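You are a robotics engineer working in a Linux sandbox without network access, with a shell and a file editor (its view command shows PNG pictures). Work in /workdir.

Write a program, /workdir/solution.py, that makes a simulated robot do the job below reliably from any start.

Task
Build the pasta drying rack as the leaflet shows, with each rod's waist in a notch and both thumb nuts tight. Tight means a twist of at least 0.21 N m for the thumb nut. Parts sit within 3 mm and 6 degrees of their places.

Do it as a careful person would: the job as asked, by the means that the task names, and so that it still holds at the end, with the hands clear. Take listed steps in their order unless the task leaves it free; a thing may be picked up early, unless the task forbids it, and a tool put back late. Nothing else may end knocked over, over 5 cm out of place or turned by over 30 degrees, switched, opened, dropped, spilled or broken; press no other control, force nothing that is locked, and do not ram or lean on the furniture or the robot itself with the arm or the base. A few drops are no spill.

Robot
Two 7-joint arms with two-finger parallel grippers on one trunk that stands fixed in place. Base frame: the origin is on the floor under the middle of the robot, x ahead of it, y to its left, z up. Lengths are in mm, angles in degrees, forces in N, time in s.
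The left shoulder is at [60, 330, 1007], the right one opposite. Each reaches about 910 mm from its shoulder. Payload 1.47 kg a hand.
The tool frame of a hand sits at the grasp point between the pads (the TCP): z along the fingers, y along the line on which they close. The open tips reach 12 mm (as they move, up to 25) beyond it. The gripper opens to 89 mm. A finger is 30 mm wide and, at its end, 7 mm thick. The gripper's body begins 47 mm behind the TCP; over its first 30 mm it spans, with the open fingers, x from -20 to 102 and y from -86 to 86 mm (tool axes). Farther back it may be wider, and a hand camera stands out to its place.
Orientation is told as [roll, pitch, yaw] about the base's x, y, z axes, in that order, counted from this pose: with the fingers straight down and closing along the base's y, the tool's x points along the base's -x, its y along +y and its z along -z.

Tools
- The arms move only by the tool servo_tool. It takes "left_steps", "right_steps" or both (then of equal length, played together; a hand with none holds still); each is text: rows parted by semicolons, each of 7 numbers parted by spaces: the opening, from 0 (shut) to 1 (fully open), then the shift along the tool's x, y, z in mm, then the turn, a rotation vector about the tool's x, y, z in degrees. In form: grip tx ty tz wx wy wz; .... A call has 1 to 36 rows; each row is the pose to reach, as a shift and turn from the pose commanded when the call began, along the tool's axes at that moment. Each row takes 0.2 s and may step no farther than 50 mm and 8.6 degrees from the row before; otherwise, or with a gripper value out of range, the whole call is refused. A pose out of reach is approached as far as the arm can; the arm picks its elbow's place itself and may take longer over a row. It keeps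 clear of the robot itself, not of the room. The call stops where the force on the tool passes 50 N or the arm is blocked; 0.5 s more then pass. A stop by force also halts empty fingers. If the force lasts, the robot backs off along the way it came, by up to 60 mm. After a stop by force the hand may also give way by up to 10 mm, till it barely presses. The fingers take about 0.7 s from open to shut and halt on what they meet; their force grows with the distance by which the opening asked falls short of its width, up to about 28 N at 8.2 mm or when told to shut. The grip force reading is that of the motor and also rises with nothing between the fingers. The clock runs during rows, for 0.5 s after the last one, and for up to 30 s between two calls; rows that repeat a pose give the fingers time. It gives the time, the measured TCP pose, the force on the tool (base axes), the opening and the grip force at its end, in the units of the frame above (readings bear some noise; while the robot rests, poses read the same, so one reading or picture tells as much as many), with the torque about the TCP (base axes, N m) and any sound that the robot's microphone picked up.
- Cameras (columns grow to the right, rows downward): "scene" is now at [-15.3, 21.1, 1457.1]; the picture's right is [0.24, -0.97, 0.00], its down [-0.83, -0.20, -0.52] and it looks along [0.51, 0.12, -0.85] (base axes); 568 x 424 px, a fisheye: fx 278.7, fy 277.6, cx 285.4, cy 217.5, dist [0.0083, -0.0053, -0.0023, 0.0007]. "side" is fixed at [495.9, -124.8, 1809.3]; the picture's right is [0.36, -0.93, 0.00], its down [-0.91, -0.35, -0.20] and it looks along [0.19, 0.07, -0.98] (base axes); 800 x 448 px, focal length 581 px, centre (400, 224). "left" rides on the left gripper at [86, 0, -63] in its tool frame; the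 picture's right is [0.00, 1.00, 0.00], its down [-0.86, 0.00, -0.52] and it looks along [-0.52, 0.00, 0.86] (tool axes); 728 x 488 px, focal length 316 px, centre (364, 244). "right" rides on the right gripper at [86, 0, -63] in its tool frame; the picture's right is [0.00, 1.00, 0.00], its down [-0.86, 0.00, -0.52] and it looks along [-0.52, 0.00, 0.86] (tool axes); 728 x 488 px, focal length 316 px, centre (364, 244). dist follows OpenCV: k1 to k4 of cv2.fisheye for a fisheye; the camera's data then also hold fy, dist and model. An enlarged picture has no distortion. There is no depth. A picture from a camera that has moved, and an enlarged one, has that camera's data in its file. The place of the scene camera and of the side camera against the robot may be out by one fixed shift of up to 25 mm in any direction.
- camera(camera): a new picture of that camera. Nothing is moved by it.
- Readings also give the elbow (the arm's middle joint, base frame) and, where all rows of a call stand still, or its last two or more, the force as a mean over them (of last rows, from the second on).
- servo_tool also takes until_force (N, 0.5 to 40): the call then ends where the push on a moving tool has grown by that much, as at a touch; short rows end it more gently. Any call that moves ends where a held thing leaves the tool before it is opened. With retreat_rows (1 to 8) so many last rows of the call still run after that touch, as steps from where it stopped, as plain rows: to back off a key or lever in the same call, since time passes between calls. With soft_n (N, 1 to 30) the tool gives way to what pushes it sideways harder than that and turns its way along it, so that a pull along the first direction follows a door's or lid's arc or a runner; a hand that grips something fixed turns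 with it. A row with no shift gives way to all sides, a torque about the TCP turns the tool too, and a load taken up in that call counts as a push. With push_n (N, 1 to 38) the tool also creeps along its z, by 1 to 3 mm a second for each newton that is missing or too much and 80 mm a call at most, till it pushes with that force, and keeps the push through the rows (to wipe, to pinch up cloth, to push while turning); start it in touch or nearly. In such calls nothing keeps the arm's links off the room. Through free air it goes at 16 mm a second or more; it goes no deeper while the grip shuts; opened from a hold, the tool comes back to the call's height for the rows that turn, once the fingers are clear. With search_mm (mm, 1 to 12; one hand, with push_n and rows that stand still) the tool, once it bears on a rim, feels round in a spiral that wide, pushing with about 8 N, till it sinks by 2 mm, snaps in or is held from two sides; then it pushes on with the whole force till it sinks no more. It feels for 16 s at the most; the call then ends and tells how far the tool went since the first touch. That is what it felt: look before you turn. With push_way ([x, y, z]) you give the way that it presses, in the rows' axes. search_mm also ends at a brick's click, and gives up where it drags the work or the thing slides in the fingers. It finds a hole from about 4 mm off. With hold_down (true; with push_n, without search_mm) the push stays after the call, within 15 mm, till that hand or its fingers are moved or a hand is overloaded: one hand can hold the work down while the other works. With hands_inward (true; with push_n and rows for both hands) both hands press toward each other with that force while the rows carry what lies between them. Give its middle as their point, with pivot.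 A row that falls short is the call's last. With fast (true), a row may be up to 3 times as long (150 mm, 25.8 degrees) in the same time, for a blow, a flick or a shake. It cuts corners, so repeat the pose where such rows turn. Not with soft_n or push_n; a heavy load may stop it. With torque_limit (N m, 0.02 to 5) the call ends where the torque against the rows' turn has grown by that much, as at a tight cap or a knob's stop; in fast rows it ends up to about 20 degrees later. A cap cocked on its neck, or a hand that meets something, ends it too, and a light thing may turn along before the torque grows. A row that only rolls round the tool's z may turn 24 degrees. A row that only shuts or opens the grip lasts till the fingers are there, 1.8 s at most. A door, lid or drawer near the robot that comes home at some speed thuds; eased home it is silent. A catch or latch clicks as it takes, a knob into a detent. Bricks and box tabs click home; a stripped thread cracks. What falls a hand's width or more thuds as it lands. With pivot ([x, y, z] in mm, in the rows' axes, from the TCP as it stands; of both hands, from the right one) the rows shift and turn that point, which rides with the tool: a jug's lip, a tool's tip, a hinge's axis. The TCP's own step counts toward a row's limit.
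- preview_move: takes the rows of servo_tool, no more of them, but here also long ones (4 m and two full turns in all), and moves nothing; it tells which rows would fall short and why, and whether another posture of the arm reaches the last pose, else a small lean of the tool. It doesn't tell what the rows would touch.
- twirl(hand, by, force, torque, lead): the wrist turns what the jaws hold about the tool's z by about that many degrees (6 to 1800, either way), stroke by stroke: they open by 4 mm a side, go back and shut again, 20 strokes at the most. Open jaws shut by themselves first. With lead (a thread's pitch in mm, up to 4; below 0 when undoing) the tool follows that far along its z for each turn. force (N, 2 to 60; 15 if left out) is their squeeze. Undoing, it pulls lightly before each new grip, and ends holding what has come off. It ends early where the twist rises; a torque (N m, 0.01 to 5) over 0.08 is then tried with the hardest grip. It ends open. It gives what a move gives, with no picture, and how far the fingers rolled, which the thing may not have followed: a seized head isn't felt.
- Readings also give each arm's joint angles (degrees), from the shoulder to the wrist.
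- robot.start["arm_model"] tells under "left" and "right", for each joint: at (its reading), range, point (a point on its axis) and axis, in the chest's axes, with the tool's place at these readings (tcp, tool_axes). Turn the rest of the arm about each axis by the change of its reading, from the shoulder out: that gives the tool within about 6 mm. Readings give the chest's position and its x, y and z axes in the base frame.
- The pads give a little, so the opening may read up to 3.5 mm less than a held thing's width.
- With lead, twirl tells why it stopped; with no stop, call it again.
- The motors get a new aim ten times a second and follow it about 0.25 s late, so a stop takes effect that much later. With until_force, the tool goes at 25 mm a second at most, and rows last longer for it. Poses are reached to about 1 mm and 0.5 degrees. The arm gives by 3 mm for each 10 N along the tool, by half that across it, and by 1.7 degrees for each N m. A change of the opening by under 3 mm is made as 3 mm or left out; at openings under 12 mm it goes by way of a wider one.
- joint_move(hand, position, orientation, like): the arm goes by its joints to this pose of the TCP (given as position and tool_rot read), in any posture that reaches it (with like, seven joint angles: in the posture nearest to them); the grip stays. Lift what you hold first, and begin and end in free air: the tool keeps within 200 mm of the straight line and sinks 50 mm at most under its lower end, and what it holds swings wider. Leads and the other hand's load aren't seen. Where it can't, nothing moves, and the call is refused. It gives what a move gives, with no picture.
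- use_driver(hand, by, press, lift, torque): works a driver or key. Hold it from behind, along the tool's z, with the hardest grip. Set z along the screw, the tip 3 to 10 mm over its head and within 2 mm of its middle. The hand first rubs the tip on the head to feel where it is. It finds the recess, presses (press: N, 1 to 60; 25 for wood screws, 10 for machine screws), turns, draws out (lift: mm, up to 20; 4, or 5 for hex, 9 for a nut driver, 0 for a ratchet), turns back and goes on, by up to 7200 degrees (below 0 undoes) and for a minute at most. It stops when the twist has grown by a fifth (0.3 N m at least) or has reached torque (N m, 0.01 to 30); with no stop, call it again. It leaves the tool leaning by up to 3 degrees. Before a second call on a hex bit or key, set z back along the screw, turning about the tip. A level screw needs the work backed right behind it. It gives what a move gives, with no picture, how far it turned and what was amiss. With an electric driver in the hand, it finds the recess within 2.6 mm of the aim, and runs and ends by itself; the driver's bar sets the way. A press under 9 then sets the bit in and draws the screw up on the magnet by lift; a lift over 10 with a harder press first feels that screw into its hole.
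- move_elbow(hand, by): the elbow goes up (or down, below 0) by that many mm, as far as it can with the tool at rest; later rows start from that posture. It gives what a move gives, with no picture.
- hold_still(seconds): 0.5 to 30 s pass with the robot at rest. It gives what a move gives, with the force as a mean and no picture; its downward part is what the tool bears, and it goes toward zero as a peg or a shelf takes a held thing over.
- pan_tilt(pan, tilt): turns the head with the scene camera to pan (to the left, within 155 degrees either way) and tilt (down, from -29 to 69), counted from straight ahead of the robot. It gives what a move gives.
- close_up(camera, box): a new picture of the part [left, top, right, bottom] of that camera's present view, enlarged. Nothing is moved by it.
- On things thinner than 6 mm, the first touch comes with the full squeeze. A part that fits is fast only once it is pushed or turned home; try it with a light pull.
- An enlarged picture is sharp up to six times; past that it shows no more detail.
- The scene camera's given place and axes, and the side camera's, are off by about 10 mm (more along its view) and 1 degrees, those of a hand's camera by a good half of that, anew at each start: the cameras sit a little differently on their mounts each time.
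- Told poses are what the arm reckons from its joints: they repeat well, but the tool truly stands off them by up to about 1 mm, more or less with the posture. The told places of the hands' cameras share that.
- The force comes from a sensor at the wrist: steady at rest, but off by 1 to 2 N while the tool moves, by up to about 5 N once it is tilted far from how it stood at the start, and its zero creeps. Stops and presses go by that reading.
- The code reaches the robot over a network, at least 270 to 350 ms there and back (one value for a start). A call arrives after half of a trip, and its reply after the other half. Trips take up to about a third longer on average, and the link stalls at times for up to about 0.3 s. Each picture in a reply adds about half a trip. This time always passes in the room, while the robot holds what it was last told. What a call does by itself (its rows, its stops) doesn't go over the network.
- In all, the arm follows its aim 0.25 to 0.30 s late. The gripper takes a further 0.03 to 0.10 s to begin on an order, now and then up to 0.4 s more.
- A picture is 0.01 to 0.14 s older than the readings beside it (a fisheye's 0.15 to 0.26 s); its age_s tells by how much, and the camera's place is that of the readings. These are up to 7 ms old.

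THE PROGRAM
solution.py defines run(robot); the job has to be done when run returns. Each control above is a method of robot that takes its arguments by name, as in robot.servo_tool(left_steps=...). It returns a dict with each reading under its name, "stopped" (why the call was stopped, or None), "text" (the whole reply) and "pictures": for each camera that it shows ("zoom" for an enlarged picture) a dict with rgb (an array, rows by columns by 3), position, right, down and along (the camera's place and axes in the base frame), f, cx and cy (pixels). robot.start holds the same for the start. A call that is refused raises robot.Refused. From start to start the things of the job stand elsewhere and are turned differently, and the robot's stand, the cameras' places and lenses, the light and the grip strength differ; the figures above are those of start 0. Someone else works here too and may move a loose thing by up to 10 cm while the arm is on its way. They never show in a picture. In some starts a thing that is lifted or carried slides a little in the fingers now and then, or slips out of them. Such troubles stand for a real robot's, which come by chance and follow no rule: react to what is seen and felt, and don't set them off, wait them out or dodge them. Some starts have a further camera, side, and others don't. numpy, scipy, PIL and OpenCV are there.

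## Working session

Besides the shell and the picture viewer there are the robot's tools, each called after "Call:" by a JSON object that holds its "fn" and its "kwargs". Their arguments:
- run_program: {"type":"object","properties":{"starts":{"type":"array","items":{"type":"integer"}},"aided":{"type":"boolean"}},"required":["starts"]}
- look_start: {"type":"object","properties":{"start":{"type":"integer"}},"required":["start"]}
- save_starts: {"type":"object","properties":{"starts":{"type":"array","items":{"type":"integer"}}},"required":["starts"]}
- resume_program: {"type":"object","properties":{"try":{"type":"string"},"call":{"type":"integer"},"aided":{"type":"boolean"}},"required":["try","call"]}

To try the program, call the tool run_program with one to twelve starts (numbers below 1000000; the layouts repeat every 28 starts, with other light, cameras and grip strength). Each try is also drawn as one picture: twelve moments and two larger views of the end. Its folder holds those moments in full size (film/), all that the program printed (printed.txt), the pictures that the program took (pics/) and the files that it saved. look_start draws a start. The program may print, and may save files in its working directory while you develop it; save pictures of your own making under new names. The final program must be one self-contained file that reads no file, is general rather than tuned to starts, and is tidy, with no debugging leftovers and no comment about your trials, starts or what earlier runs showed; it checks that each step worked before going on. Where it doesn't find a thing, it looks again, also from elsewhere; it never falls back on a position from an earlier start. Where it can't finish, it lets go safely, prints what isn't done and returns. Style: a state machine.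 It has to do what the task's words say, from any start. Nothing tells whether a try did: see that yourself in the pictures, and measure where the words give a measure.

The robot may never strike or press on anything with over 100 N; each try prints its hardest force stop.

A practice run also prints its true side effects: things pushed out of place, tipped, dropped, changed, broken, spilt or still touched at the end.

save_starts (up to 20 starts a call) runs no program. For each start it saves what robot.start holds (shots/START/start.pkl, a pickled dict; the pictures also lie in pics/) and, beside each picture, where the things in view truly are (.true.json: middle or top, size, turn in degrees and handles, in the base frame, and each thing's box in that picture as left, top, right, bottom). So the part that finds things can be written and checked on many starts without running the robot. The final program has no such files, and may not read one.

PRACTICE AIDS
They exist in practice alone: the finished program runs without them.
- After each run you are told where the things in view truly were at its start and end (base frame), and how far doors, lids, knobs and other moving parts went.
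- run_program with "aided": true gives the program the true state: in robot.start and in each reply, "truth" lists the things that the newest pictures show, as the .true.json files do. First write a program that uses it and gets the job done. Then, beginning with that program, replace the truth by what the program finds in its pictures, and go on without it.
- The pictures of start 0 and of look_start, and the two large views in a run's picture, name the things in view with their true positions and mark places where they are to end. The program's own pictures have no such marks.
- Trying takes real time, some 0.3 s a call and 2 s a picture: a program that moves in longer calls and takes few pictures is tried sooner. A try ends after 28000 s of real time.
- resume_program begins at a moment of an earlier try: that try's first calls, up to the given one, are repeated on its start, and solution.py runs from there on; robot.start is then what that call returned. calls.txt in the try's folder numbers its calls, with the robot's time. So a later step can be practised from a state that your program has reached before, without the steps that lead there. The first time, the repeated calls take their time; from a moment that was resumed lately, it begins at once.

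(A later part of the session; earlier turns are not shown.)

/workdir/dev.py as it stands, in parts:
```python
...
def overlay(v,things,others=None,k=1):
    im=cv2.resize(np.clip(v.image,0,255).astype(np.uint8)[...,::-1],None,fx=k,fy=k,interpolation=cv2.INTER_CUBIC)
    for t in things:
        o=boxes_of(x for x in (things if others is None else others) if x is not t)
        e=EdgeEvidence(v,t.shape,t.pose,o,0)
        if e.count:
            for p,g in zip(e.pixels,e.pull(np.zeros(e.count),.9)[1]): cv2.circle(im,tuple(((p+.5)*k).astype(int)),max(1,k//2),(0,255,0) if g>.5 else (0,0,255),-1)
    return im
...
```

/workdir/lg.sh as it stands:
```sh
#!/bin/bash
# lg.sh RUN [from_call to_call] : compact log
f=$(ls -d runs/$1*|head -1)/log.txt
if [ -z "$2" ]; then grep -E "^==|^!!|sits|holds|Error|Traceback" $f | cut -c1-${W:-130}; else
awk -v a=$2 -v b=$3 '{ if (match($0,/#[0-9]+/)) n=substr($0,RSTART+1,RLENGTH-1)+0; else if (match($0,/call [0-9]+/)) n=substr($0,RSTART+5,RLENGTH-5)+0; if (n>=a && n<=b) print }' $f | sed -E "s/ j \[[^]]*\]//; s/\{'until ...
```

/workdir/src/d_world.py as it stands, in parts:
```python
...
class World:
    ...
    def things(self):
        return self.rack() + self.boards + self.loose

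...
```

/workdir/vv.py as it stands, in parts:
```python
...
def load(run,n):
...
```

View /workdir/v/o.png

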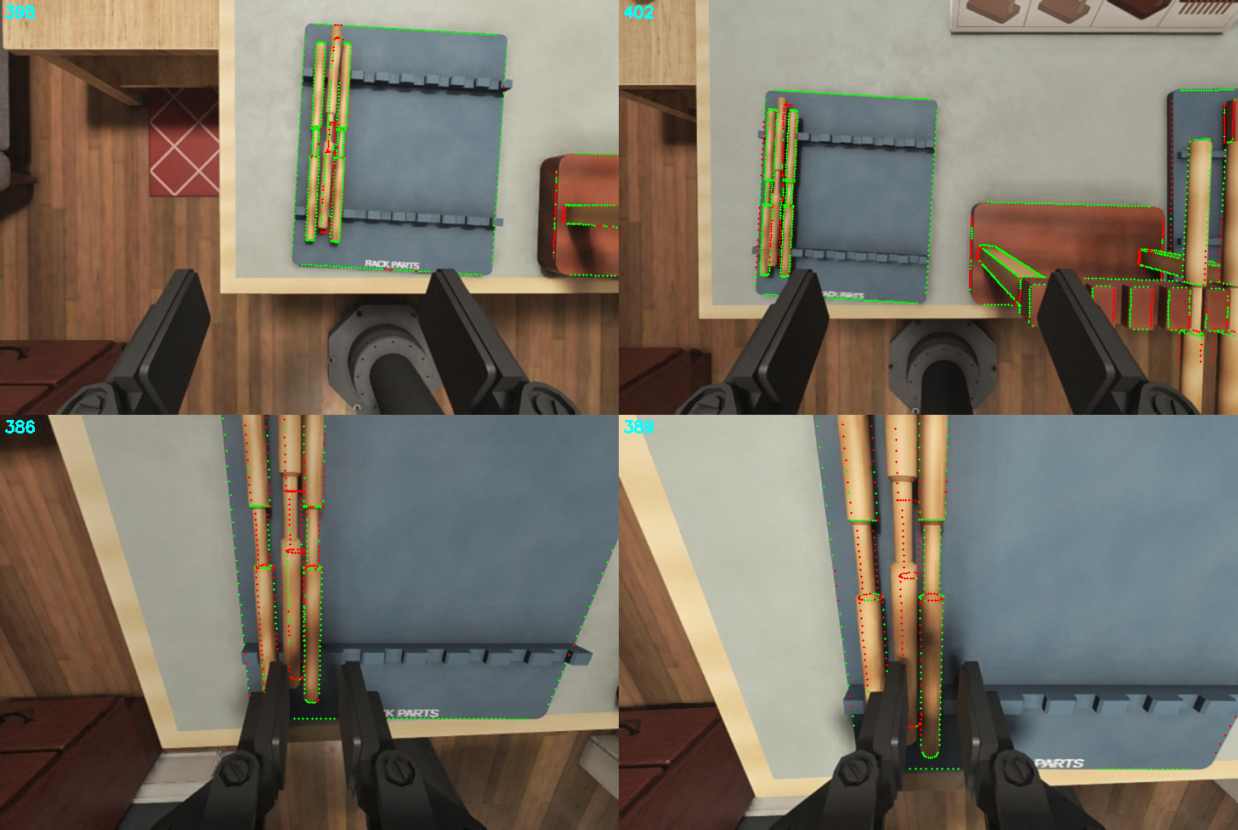

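```bash
cd /workdir && W=170 ./lg.sh 032_start40 763 838 | grep -vE "picture" | cut -c1-170 | head -60; for r in 40 48; do grep -B12 -A1 "rail does not show" runs/032_start$r/log.txt | grep -vE "servo|picture" | cut -c1-260; done
```

```text
 rack [('base',[0.5,0.9,0.1]),('post',[0.4,0.7,-0.1]),('post',[0.6,1.0,-0.3]),('beam',[0.5,0.8,-0.2])] like [0.91] base [ 604.2 -144.7 756.5] 88.29 tips [array([607.2,-27
== pick call 763 real 1749 left rod -> rod 7 g12
 #765 servo l n13 [614.3,264.6,858.1] [-20.9,18.6,166.9] F [-1.5,0.4,-2.1] w 88.8 t1387 
 #766 servo l n2 [614.4,264.0,857.5] [-20.9,18.6,166.9] F [-1.5,0.4,-2.1] w 22.7 t1389 
 #767 servo l n2 [614.2,264.1,857.4] [-21.5,19.1,166.7] F [-1.3,0.4,-2.1] w 22.7 t1390 
 relocate rod [ 1.8 -1.3 -0. ] [697.9 285.4 771.2] x[ 0.994 -0.109 0. ] z[-0. 0. 1.] like 0.62
 #770 servo l n3 [632.5,275.3,817.4] [-21.5,18.7,166.7] F [-1.4,0.1,-1.9] w 22.7 t1394 
 relocate rod [ 0.2 0.1 -0.1] [698. 285.5 771.1] x[ 0.994 -0.11 0.001] z[-0.001 0. 1. ] like 0.51
 #773 servo l n2 [634.5,277.1,814.1] [-20.9,18.7,166.4] F [-0.8,0.4,-1.9] w 22.7 t1398 
 #774 servo l n2 [634.6,277.1,814.2] [-20.9,18.7,166.4] F [-1.1,0.5,-2.1] w 22.7 t1399 
 #775 servo l n2 [634.6,277.1,814.2] [-21.5,18.7,166.7] F [-1.2,0.8,-1.9] w 22.7 t1400 
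 #776 servo l n7 uf4 [644.3,284.3,790.7] [-21.5,18.7,166.7] F [-1.4,0.6,-1.9] w 22.7 t1402 
 #777 servo l n2 [644.5,284.7,791.4] [-21.6,18.8,166.7] F [-1.2,1.8,-0.1] w 12.0 t1404 
 #778 servo l n4 [644.0,284.5,820.4] [-21.4,18.7,166.7] F [-1.4,0.4,-2.5] w 12.0 t1406 
== insert call 778 real 1777 
 #780 servo l n16 [552.2,-75.1,1010.6] [0.7,19.6,178.5] F [-0.7,0.6,-1.7] w 12.0 t1410 
 hold change [8.9 0.7 3.8] [0. 0.1 0. ] like 0.51 0.68 0.76
 #784 servo l n2 [543.3,-76.3,1007.3] [0.8,19.6,178.5] F [-0.6,0.7,-1.6] w 12.0 t1415 
 hold change [ 6.5 -0.6 2.3] [ 0. 0. -0.1] like 0.71 0.78 1.04
 #788 servo l n5 [536.7,-73.7,1004.5] [11.1,19.2,-177.8] F [-0.3,0.4,-1.1] w 12.0 t1420 
 hold change [ 0. -0.1 -0.1] [0. 0. 0.1] like 0.68 1.0 0.92
 #791 servo l n2 [537.6,-73.4,1001.0] [11.1,19.2,-177.8] F [-0.2,0.7,-0.7] w 12.0 t1423 
 #792 servo l n2 [537.7,-73.4,1001.0] [11.1,19.2,-177.8] F [-0.1,0.6,-0.6] w 12.0 t1425 
 #793 servo l n6 uf2.5 [537.9,-73.7,999.6] [11.0,19.1,-177.8] F [-0.2,0.6,-1.3] w 11.5 t1426 stopped in row 3 (left hand): the force on the tool changed by as much as was
 hold change [ 0.5 -0.1 1.2] [0. 0.1 0.1] like 0.68 1.01 0.92
 sits rod 7 False [ 0.5 -0.2 19. ] 179.8
 #796 servo l n2 [537.7,-73.9,1006.0] [11.1,19.1,-177.8] F [-0.2,0.4,-1.3] w 11.5 t1430 
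 #798 servo l n3 [539.0,-103.9,1054.8] [11.1,19.1,-178.2] F [-0.4,0.7,-1.2] w 11.5 t1432 
 rack [('base',[-0.5,-0.1,-0.1]),('post',[-0.5,0.3,-0.4]),('post',[-0.2,0.5,-0.6]),('beam',[-0.4,-0.1,-0.5])] like [0.92] base [ 603.8 -144.9 756.4] 88.39 tips [array([60
 #802 servo l n3 [537.1,-73.7,1003.0] [11.2,19.4,-178.2] F [-0.1,0.7,-0.6] w 11.5 t1436 
 hold change [-0.1 0.1 0.2] [-0. -0. 0.1] like 0.69 1.02 0.95
 #805 servo l n2 [536.8,-73.4,998.4] [11.3,19.6,-178.1] F [-0.4,0.5,-1.0] w 11.5 t1440 
 #806 servo l n6 uf2.5 [537.8,-73.8,995.9] [11.2,19.6,-178.1] F [-0.9,0.8,-1.3] w 11.5 t1442 stopped in row 3 (left hand): the force on the tool changed by as much as was
 hold change [0.1 0.1 0.5] [-0. 0.1 -0. ] like 0.73 1.08 0.98
 sits rod 7 False [-0.3 0.3 16.4] 179.6
 #809 servo l n3 [536.5,-73.5,1004.6] [11.3,19.6,-178.1] F [-0.6,0.5,-1.4] w 11.5 t1446 
 #811 servo l n3 [537.4,-103.7,1054.0] [11.3,19.6,-178.1] F [-0.7,0.6,-1.2] w 11.5 t1448 
 rack [('base',[-0.2,-0.2,-0.0]),('post',[-0.3,-0.2,0.1]),('post',[-0.3,-0.4,0.0]),('beam',[-0.2,-0.2,0.1])] like [0.92] base [ 603.6 -145. 756.4] 88.43 tips [array([606.
 #815 servo l n3 [536.4,-73.9,1002.8] [11.2,19.1,-177.7] F [-0.6,0.5,-1.0] w 11.5 t1452 
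 hold change [-0.1 -0. 0.6] [0. 0.2 0. ] like 0.75 1.1 1.01
 #819 servo l n5 [536.1,-72.9,1000.7] [21.7,18.2,-174.3] F [-0.3,0.7,-0.5] w 11.5 t1457 
 hold change [ 0.1 0.1 -0.2] [-0. 0.2 0.1] like 0.75 1.12 1.02
 #822 servo l n2 [536.2,-71.7,996.7] [21.8,18.6,-174.2] F [-0.2,1.1,-0.4] w 11.5 t1461 
 #823 servo l n2 [536.3,-71.7,996.7] [21.8,18.6,-174.2] F [-0.3,1.1,-0.5] w 11.5 t1462 
 #824 servo l n2 [537.0,-72.9,996.8] [21.8,18.7,-174.2] F [-0.3,1.0,0.0] w 11.5 t1464 
 #825 servo l n2 [537.0,-72.9,996.8] [21.8,18.7,-174.2] F [-0.3,1.0,0.0] w 11.5 t1465 
 #826 servo l n6 uf2.5 [537.0,-72.6,994.0] [21.8,18.7,-174.2] F [-0.1,1.1,0.0] w 11.5 t1466 stopped in row 3 (left hand): the force on the tool changed by as much as was 
 hold change [ 0.1 0. -0.2] [-0. -0.1 -0. ] like 0.74 1.1 1.02
 sits rod 7 False [ 0.5 -0.4 15.3] 179.9
 #829 servo l n3 [536.8,-72.8,1002.7] [21.8,18.6,-174.2] F [-0.3,0.5,-0.8] w 11.5 t1470 
 #831 servo l n3 [537.4,-126.0,1058.3] [21.4,18.7,-174.3] F [-0.3,0.7,-0.8] w 11.5 t1472 
 rack [('base',[0.2,-0.1,-0.0]),('post',[0.3,0.1,0.1]),('post',[-0.0,-0.1,-0.1]),('beam',[0.2,-0.2,0.0])] like [0.94] base [ 603.8 -145.2 756.4] 88.34 tips [array([606.7,
!! SETBACK the rod 7 does not go into its seat
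== recover call 833 real 1899 
 #835 servo l n13 [660.0,150.2,899.9] [-21.9,18.9,166.8] F [-1.6,0.5,-2.3] w 11.5 t1482 
 #836 servo l n35 uf4 [660.7,150.7,797.3] [-21.9,18.9,166.8] F [-1.3,0.6,-1.5] w 11.5 t1488 stopped in row 25 (left hand): the force on the tool changed by as much as was
 #837 servo l n2 [660.7,150.7,797.2] [-21.9,18.9,166.8] F [-1.2,0.5,-1.9] w 31.7 t1490 
 #838 servo l n7 [633.5,129.7,859.0] [-21.9,18.9,166.8] F [-1.4,0.3,-1.6] w 31.7 t1492 
== survey call 838 real 1928 
    sits rod 4 True [-0.3  0.2  0.7] 179.6
    holds rod 4 True like 0.93
    sits rod 5 True [-1.   0.3  1. ] 179.4
    holds rod 5 True like 0.93
    sits rod 6 True [-0.7  0.4  1. ] 179.6
    holds rod 6 True like 0.92
    sits rod 7 True [-0.6  0.4  1.2] 179.3
    holds rod 7 True like 0.92
    sits rod 8 True [-0.7  0.7  1.3] 179.4
    holds rod 8 True like 0.91
    sits rail False [ 0.2  2.9 -1.1] 0.6
    holds rail False like 0.91
!! SETBACK the rail does not show in its seat
== recover call 1312 real 3550 
    sits rod 4 True [ 0.5  0.2 -0.4] 179.2
    holds rod 4 True like 0.87
    sits rod 5 True [ 0.2  0.3 -0.3] 178.7
    holds rod 5 True like 0.88
    sits rod 6 True [-0.8  0.  -0.5] 179.1
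    holds rod 6 True like 0.87
    sits rod 7 True [-0.8 -0.1 -0.6] 179.8
    holds rod 7 True like 0.87
    sits rod 8 True [-0.9  0.7 -1.3] 178.2
    holds rod 8 True like 0.87
    sits rail False [ 0.   3.3 -1.3] 1.2
    holds rail False like 0.84
!! SETBACK the rail does not show in its seat
== recover call 636 real 1930 
```

```bash
cd /workdir && python3 vv.py 032_start40 772 795 && python3 - <<'E'
from vv import *
a=cv2.imread('v/o.png');b=[]
for n in (1308,1312):
    v,W,_,d=load('032_start40',n);b.append(overlay(v,W.things()))
cv2.imwrite('v/o.png',np.vstack([a,np.hstack(b)]))
E
grep -n " rack \[" runs/032_start40/log.txt | tail -4 | cut -c1-330;  grep -n " rack \[" runs/032_start48/log.txt | tail -4 | cut -c1-330; grep -E "sits (rail|.* nut)" runs/032_start4[08]/log.txt | cut -c6-100
```

```text
1309:    rack [('base', [0.0, 1.1, 0.9]), ('post', [0.4, 0.8, 0.5]), ('post', [-0.5, 0.5, 0.8]), ('beam', [0.0, 1.1, 0.9])] like [0.95] base [ 603.7 -144.   756.3] 88.16 tips [array([607.2, -28.1, 991.9]), array([ 600.1, -263.6,  992.7])]
1425:    rack [('base', [1.4, 1.7, 0.7]), ('post', [1.0, 1.6, 0.3]), ('post', [1.0, 1.6, 0.8]), ('beam', [1.0, 1.6, 0.8])] like [0.96] base [ 604.6 -144.1  756.8] 88.54 tips [array([607.4, -28.2, 992. ]), array([ 600.9, -263.7,  993.3])]
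1470:    rack [('base', [0.1, -1.8, -1.9]), ('post', [0.5, 0.0, -1.9]), ('post', [-0.1, -0.4, -1.9]), ('beam', [0.2, -0.4, -1.9])] like [0.91] base [ 604.8 -145.9  754.9] 88.4 tips [array([607.9, -28.2, 990.1]), array([ 600.8, -264.1,  991.4])]
1513:    rack [('base', [0.0, -0.3, 1.6]), ('post', [-0.1, 0.6, 1.8]), ('post', [0.1, 0.6, 1.6]), ('beam', [0.1, 0.5, 1.7])] like [0.89] base [ 604.1 -146.6  756.9] 88.57 tips [array([607.1, -28.1, 992.2]), array([ 600.4, -264. ,  993.4])]
559:    rack [('base', [0.0, -0.3, 0.2]), ('post', [-0.3, 0.1, 0.2]), ('post', [0.9, -0.2, -0.3]), ('beam', [-0.4, -0.5, 0.1])] like [0.79] base [ 609.  -149.7  754.1] 89.76 tips [array([608.8, -32.7, 991.4]), array([ 609.8, -268.5,  995. ])]
638:    rack [('base', [0.8, -0.1, 1.6]), ('post', [0.3, 0.2, 0.4]), ('post', [0.1, -0.1, 1.2]), ('beam', [1.1, 0.1, 1.2])] like [0.92] base [ 609.8 -149.8  755.7] 89.55 tips [array([609.2, -32.5, 991.8]), array([ 610. , -268.6,  996.2])]
680:    rack [('base', [-0.6, -0.3, -0.7]), ('post', [0.2, 0.1, -0.3]), ('post', [-0.5, 0.3, -0.3]), ('beam', [-0.5, 0.3, -0.3])] like [0.84] base [ 609.2 -150.1  755. ] 89.6 tips [array([609.4, -32.4, 991.5]), array([ 609.5, -268.4,  995.9])]
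724:    rack [('base', [0.3, 0.0, -0.4]), ('post', [0.5, 0.4, -0.3]), ('post', [0.1, 0.4, -0.4]), ('beam', [0.3, 0.3, -0.4])] like [0.88] base [ 609.3 -149.9  754.6] 89.6 tips [array([609.6, -31.9, 991.1]), array([ 609.5, -267.9,  995.4])]
032_start40/log.txt:    sits rail True [ 0.1 -0.4 -0.7] 0.5
032_start40/log.txt:    sits rail True [ 0.2 -0.4 -1.6] 0.4
032_start40/log.txt:    sits right nut True [-0.1 -0.1 -1.4] 3.1
032_start40/log.txt:    sits left nut True [1.1 0.4 0.9] 0.7
032_start40/log.txt:    sits rail False [ 0.2  2.9 -1.1] 0.6
032_start40/log.txt:    sits rail True [-0.   0.1 -0.7] 0.3
032_start40/log.txt:    sits right nut True [ 0.5 -0.3 -1. ] 1.8
032_start40/log.txt:    sits left nut True [-0.6 -0.7  0.2] 3.8
032_start48/log.txt:    sits rail True [ 0.4 -0.1 -1.9] 0.7
032_start48/log.txt:    sits rail True [ 0.3  0.4 -2.9] 0.4
032_start48/log.txt:    sits right nut True [-0.8 -0.3 -2.1] 3.6
032_start48/log.txt:    sits left nut True [ 0.9 -0.2  1.1] 1.1
032_start48/log.txt:    sits rail False [ 0.   3.3 -1.3] 1.2
032_start48/log.txt:    sits rail True [-0.  -0.2 -2.3] 0.1
032_start48/log.txt:    sits right nut True [-0.8 -0.4 -4.4] 1.7
032_start48/log.txt:    sits left nut True [-0.3 -1.   0.2] 2.0
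```

View /workdir/v/o.png

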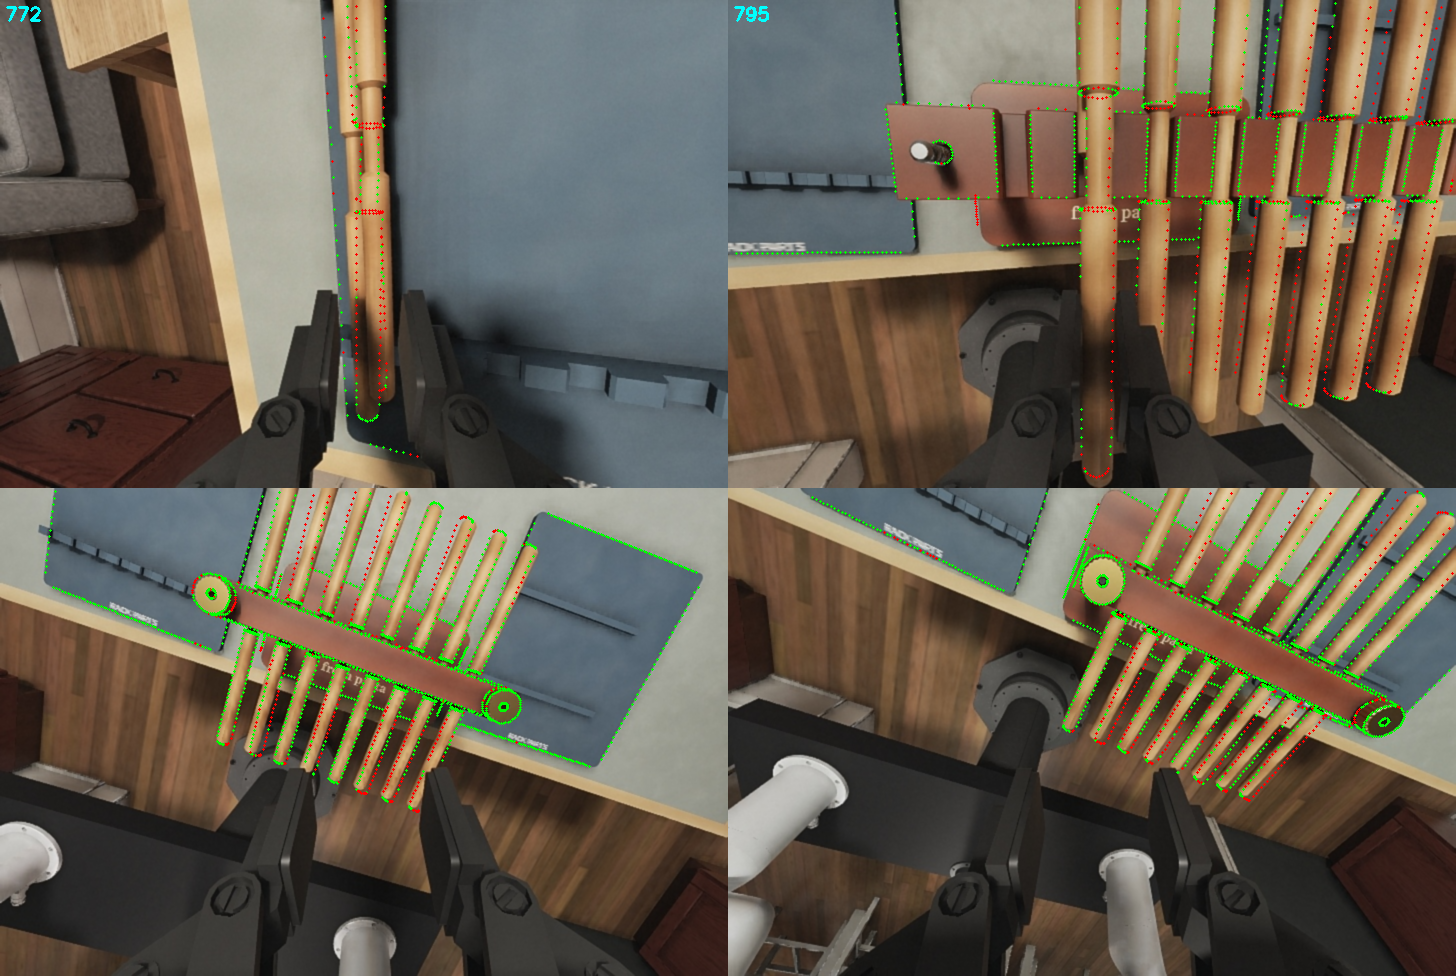

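```bash
cd /workdir && for r in 35 45; do grep -B22 -A1 "did not run down" runs/032_start$r/log.txt | sed -E "s/ j \[[^]]*\]//; s/ +/ /g" | cut -c1-210; echo; done; grep -B8 -A6 "no place to look" runs/032_start49/log.txt | cut -c1-200
```

```text
 hold change [-0. 0. 0.] [0. 0. 0.] like 0.78 0.74 0.74
 #598 servo r n2 [598.0, -76.0, 1027.4] [-0.2, 0.0, -163.8] F [-0.3, -0.6, -0.8] w 28.1 t1043 
 #599 servo r n2 [598.0, -75.9, 1027.5] [-0.2, 0.0, -163.8] F [0.0, -0.3, -0.6] w 28.1 t1044 
 #600 servo r n2 [598.0, -75.9, 1027.5] [-0.2, 0.0, -163.8] F [0.0, -0.2, -0.5] w 28.1 t1046 
 #601 servo r n2 [598.0, -76.8, 1027.2] [0.1, 0.4, -163.8] F [-0.2, -0.3, -0.2] w 28.1 t1047 
 #602 servo r n2 [599.7, -80.5, 1027.9] [0.1, 0.4, -163.8] F [-0.2, -0.1, -0.6] w 28.1 t1048 
 #603 servo r n4 {'until_force': 3} [599.7, -80.9, 1022.0] [0.1, 0.4, -163.8] F [0.0, -0.2, 0.7] w 28.1 t1050 stopped in row 4 (right hand): the force on the tool changed by as much as was asked; the commanded 
 #604 servo r n2 [597.9, -76.8, 1025.8] [0.2, -0.3, -163.8] F [0.0, -0.6, -0.4] w 28.1 t1051 
 #605 servo r n2 [597.9, -76.2, 1026.4] [-0.2, 0.0, -163.3] F [0.0, -0.7, -0.6] w 28.1 t1052 
 #606 servo r n2 [598.0, -76.2, 1026.4] [-0.2, 0.0, -163.3] F [-0.2, -0.4, -0.4] w 28.1 t1053 
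 #607 servo r n3 {'until_force': 3} [599.1, -76.8, 1020.0] [-0.1, 0.1, -163.3] F [0.4, -0.6, 0.1] w 28.1 t1055 stopped in row 3 (right hand): the force on the tool changed by as much as was asked; the commanded
== tighten call 607 real 1470 
 #608 twirl r n1 [600.8, -76.0, 1018.6] [0.0, -0.1, 25.8] F [0.0, -0.6, 0.0] w 41.5 t1118 ['fingers rolled: 1070.0', 'strokes: 7']
 #609 servo r n2 [597.9, -77.2, 1015.6] [0.0, -0.1, 25.8] F [0.2, -0.3, -0.2] w 41.5 t1120 
 #610 twirl r n1 [602.3, -76.9, 1014.0] [0.5, -0.4, 15.7] F [0.1, -0.4, -0.3] w 42.0 t1180 ['fingers rolled: 910.0', 'strokes: 6']
 #611 servo r n2 [598.5, -76.2, 1015.8] [0.1, -0.1, 15.7] F [-0.1, -0.1, -0.2] w 42.0 t1181 
 #612 twirl r n1 [601.2, -77.0, 1016.4] [0.2, -0.2, 65.5] F [0.1, -0.4, 0.0] w 41.2 t1206 the twist at the wrist rose to the torque asked for ['fingers rolled: 140.0', 'strokes: 3', 'stopped: the twist at the w
 #613 servo r n2 [597.6, -76.8, 1016.6] [0.2, -0.2, 65.5] F [-0.2, -0.9, -0.3] w 41.2 t1208 
 #614 servo r n7 [597.4, -76.7, 1085.8] [0.1, -0.2, 65.5] F [-0.2, -0.1, -0.2] w 41.2 t1210 
 #616 picture right
 sits left nut False [ 5.2 -0. -2. ] 3.7
 holds left nut False like 0.33
!! SETBACK the left nut did not run down tight
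== recover call 616 real 1763 

 #585 servo r n20 [608.1, -32.5, 1031.3] [-0.1, 0.3, -180.0] F [0.3, 0.3, -0.9] w 27.6 t1071 
 #587 picture right
 hold change [0. 0. 0.] [0. 0. 0.] like 0.82 0.73 0.73
 #588 servo r n2 [608.2, -33.0, 1027.4] [-0.1, 0.3, 180.0] F [-0.1, 0.3, -0.8] w 27.6 t1075 
 #589 servo r n2 [608.1, -33.2, 1027.5] [0.3, -0.3, 180.0] F [0.1, 0.1, -0.9] w 27.6 t1076 
 #590 servo r n2 [608.2, -33.4, 1027.6] [-0.3, -0.1, 180.0] F [0.0, 0.4, -0.8] w 27.6 t1077 
 #591 servo r n2 [608.1, -33.4, 1027.2] [-0.2, -0.2, 180.0] F [0.1, 0.3, -0.7] w 27.6 t1078 
 #592 servo r n2 [607.2, -37.7, 1028.4] [0.2, -0.2, 180.0] F [0.2, 0.3, -0.7] w 27.6 t1080 
 #593 servo r n4 {'until_force': 3} [607.5, -37.8, 1021.4] [0.1, 0.0, 180.0] F [0.4, 0.3, 0.2] w 27.6 t1082 stopped in row 4 (right hand): the force on the tool changed by as much as was asked; the commanded po
 #594 servo r n2 [607.5, -33.5, 1025.0] [0.1, 0.0, 180.0] F [-0.1, 0.2, -0.8] w 27.6 t1083 
 #595 servo r n3 {'until_force': 3} [607.9, -33.8, 1019.4] [0.0, 0.0, 180.0] F [0.2, 0.2, -0.3] w 26.0 t1085 stopped in row 3 (right hand): the force on the tool changed by as much as was asked; the commanded p
== tighten call 595 real 1530 
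 #596 twirl r n1 [608.8, -33.6, 1017.1] [0.0, -0.2, 49.9] F [0.4, 0.5, 0.3] w 39.3 t1148 ['fingers rolled: 1030.0', 'strokes: 7']
 #597 servo r n2 [607.8, -33.4, 1016.0] [-0.2, 0.3, 49.9] F [0.1, 0.4, -0.4] w 39.3 t1149 
 #598 twirl r n1 [609.0, -33.9, 1014.3] [-0.1, -0.7, 49.4] F [0.0, 0.5, 0.0] w 39.3 t1209 ['fingers rolled: 900.0', 'strokes: 6']
 #599 servo r n2 [608.1, -33.3, 1015.7] [0.0, 0.2, 49.3] F [0.1, 0.4, -0.2] w 39.3 t1210 
 #600 twirl r n1 [609.3, -34.7, 1015.1] [0.1, -0.5, -139.3] F [0.1, 0.1, 0.1] w 39.3 t1245 the twist at the wrist rose to the torque asked for ['fingers rolled: 245.0', 'strokes: 4', 'stopped: the twist at the 
 #601 servo r n2 [607.5, -33.1, 1015.9] [-0.2, -0.1, -139.3] F [0.4, 0.4, 0.1] w 39.3 t1247 
 #602 servo r n7 [607.9, -33.3, 1085.5] [-0.2, -0.1, -139.3] F [0.4, 0.3, 0.0] w 39.3 t1249 
 #604 picture right
 sits left nut False [ 3.3 -0.3 1.1] 1.0
 holds left nut False like 0.41
!! SETBACK the left nut did not run down tight
== recover call 604 real 1872 

== release call 155 real 438 
  #156 servo r n2  [601.3, -68.9, 982.2] [0.2, 9.7, -91.3] F [0.1, 0.0, -0.7] w 46.5 j [ 28  22  -6  87  12  67 -71] t263   
  #157 servo r n7  [600.8, -81.0, 1051.4] [0.2, 9.7, -91.3] F [-0.4, 0.0, -0.3] w 46.5 j [ 26  21  -6  78  11  78 -70] t265   
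  #159 picture right
    sits beam True [-0.5  0.2 -0.2] 0.2
    holds beam True like 0.82
== choose call 159 real 446 
== sight call 159 real 446 
!! SETBACK the left arm finds no place to look from
== recover call 159 real 446 
== survey call 159 real 446 
  #161 servo r n21  [585.1, -623.7, 996.6] [-0.2, 31.0, -179.8] F [-0.2, 0.2, -0.6] w 46.5 j [ -4   9 -30 111  36  39 -57] t273   
  #162 servo r n2  [585.1, -623.6, 996.7] [-0.2, 31.0, -179.8] F [-0.3, 0.0, -0.7] w 88.4 j [ -4   9 -30 111  35  39 -57] t274   
  #164 picture right
  #166 servo r n7  [643.7, -402.4, 996.0] [-0.1, 30.9, 179.7] F [-0.5, 0.2, -0.6] w 88.4 j [ 13   4 -21 120  12  26 -16] t279   
```

```bash
cd /workdir && cat t33.py; python3 t33.py 032_start35:616:s13 032_start45:604:s13; grep -hE "sits (left|right) nut" runs/03[12]*/log.txt | awk '{$1="";print}' | tr -s ' ' | paste - - - | head -30
```

```text
# t33.py RUN:n:what ... zoomed raw + overlay round a believed thing
from vv import *
ims=[]
for arg in sys.argv[1:]:
    run,n,what=arg.split(':');n=int(n)
    v,W,a,d=load(run,n)
    if what=='held': p=place(a.held.pose)
    elif what[0]=='s': p=place(W.slots[int(what[1:])].thing.pose) if W.slots[int(what[1:])].thing else place(W.seat(W.slots[int(what[1:])]))
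    else: p=np.array(list(map(float,what.split(','))))
    c=v.project(p);r=int(np.clip(32*v.focal/v.local(p)[2],30,160))
    raw=np.clip(cv2.imdecode(d['pic']['rgb'],1),0,255);ov=overlay(v,W.things())
    M=np.array([[150/r,0,150-c[0]*150/r],[0,150/r,150-c[1]*150/r]])
    for im in (raw,ov):
        o=cv2.warpAffine(im,M,(300,300),flags=cv2.INTER_CUBIC);cv2.putText(o,run[-2:]+':%d'%n,(3,14),0,.45,(255,255,0),1);ims.append(o)
cv2.imwrite('v/o.png',grid(ims,4))
 right nut True [ 1. -0.1 1.6] 0.9	 left nut True [ 0.5 0.5 -0.7] 0.7	 right nut True [ 0.5 -0.6 -0.9] 1.4
 left nut True [ 0.1 0.1 -1.4] 3.3	 right nut True [ 1.3 -0.8 1.9] 1.1	 left nut True [1. 1.1 1.4] 0.8
 right nut True [ 0.4 -1.4 2. ] 1.2	 left nut True [-0.1 -1.6 1.6] 3.3	 right nut True [-0.3 -0.2 -1.6] 2.5
 left nut True [-0.3 0.5 -1.7] 2.7	 right nut True [-0.2 0. 0. ] 3.6	 left nut True [0.2 0.4 0.3] 3.0
 right nut True [-0.3 0.6 -1.6] 3.7	 left nut True [ 1. 0.5 -0.9] 0.8	 right nut True [-0.7 -1.6 -2.3] 1.7
 left nut True [ 0.2 -1.3 -2.8] 3.4	 right nut True [1.7 0.9 2.5] 1.2	 left nut True [ 1.7 0.2 -1.4] 2.1
 right nut True [-0.6 0.5 0.3] 2.7	 left nut True [-0.2 -0.1 -0.1] 3.0	 right nut True [1.4 1.1 2.5] 0.8
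 left nut True [-0. -0.5 -0.4] 2.4	 right nut True [ 0.6 -0.7 -0.9] 1.4	 left nut True [-0.4 -0.6 -1.8] 0.9
 right nut True [-0.2 0.6 -2.4] 3.9	 left nut True [0.8 0.6 1.5] 1.0	 right nut True [-0.1 -0.9 -2.2] 1.9
 left nut True [-0.4 0.1 -1.9] 1.3	 right nut True [ 1.1 -1. 0.9] 0.7	 left nut False [ 5.2 -0. -2. ] 3.7
 left nut True [-0.1 0.3 -0.7] 1.4	 left nut True [ 1.6 -1. 2.4] 0.4	 right nut True [ 0.7 -1.6 -1.1] 1.8
 left nut True [-0.2 -0.3 -1.3] 0.9	 right nut True [-0.1 -0.1 -1.4] 3.1	 left nut True [1.1 0.4 0.9] 0.7
 right nut True [ 0.5 -0.3 -1. ] 1.8	 left nut True [-0.6 -0.7 0.2] 3.8	 right nut True [1.7 0.2 2.5] 0.7
 left nut True [ 0.6 -0.3 -0.5] 0.8	 right nut True [-0.3 0.9 0.9] 1.4	 left nut True [ 0.7 0.2 -0.4] 1.7
 right nut True [ 0.1 0.4 -2.9] 3.3	 left nut True [ 0.4 -1.1 -1.5] 0.4	 right nut True [ 0.3 1.7 -1.6] 2.1
 left nut True [ 0.5 1.8 -3.7] 0.9	 right nut True [1.7 0. 1.6] 0.5	 left nut False [ 3.3 -0.3 1.1] 1.0
 left nut True [ 0.1 -0.1 -0.2] 0.5	 left nut True [0.6 1.5 0.5] 0.7	 right nut True [ 0.4 0.3 -3.1] 2.8
 left nut True [ 0.2 -1.1 -1.7] 2.3	 right nut True [-0.8 -0.3 -2.1] 3.6	 left nut True [ 0.9 -0.2 1.1] 1.1
 right nut True [-0.8 -0.4 -4.4] 1.7	 left nut True [-0.3 -1. 0.2] 2.0	 right nut True [0.5 0.2 0.1] 0.2
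 left nut True [ 0.3 0.4 -1.9] 2.4	 right nut True [-0.7 1.1 0.6] 0.8	 left nut True [-0.2 0.8 0.3] 3.1
 right nut True [1.7 0.7 1.2] 0.3	 left nut True [-0.2 0.1 -3. ] 1.5	 right nut True [ 0.8 -0.6 -1.5] 3.0
 left nut True [-0.4 -0.5 0.7] 2.9	 right nut True [-0.5 0.5 -2.1] 3.5	 left nut True [1.7 0.4 1. ] 0.9
 right nut True [-0.3 -0.8 -0.7] 2.0	 left nut True [-0.4 0.3 0.3] 3.1	
```

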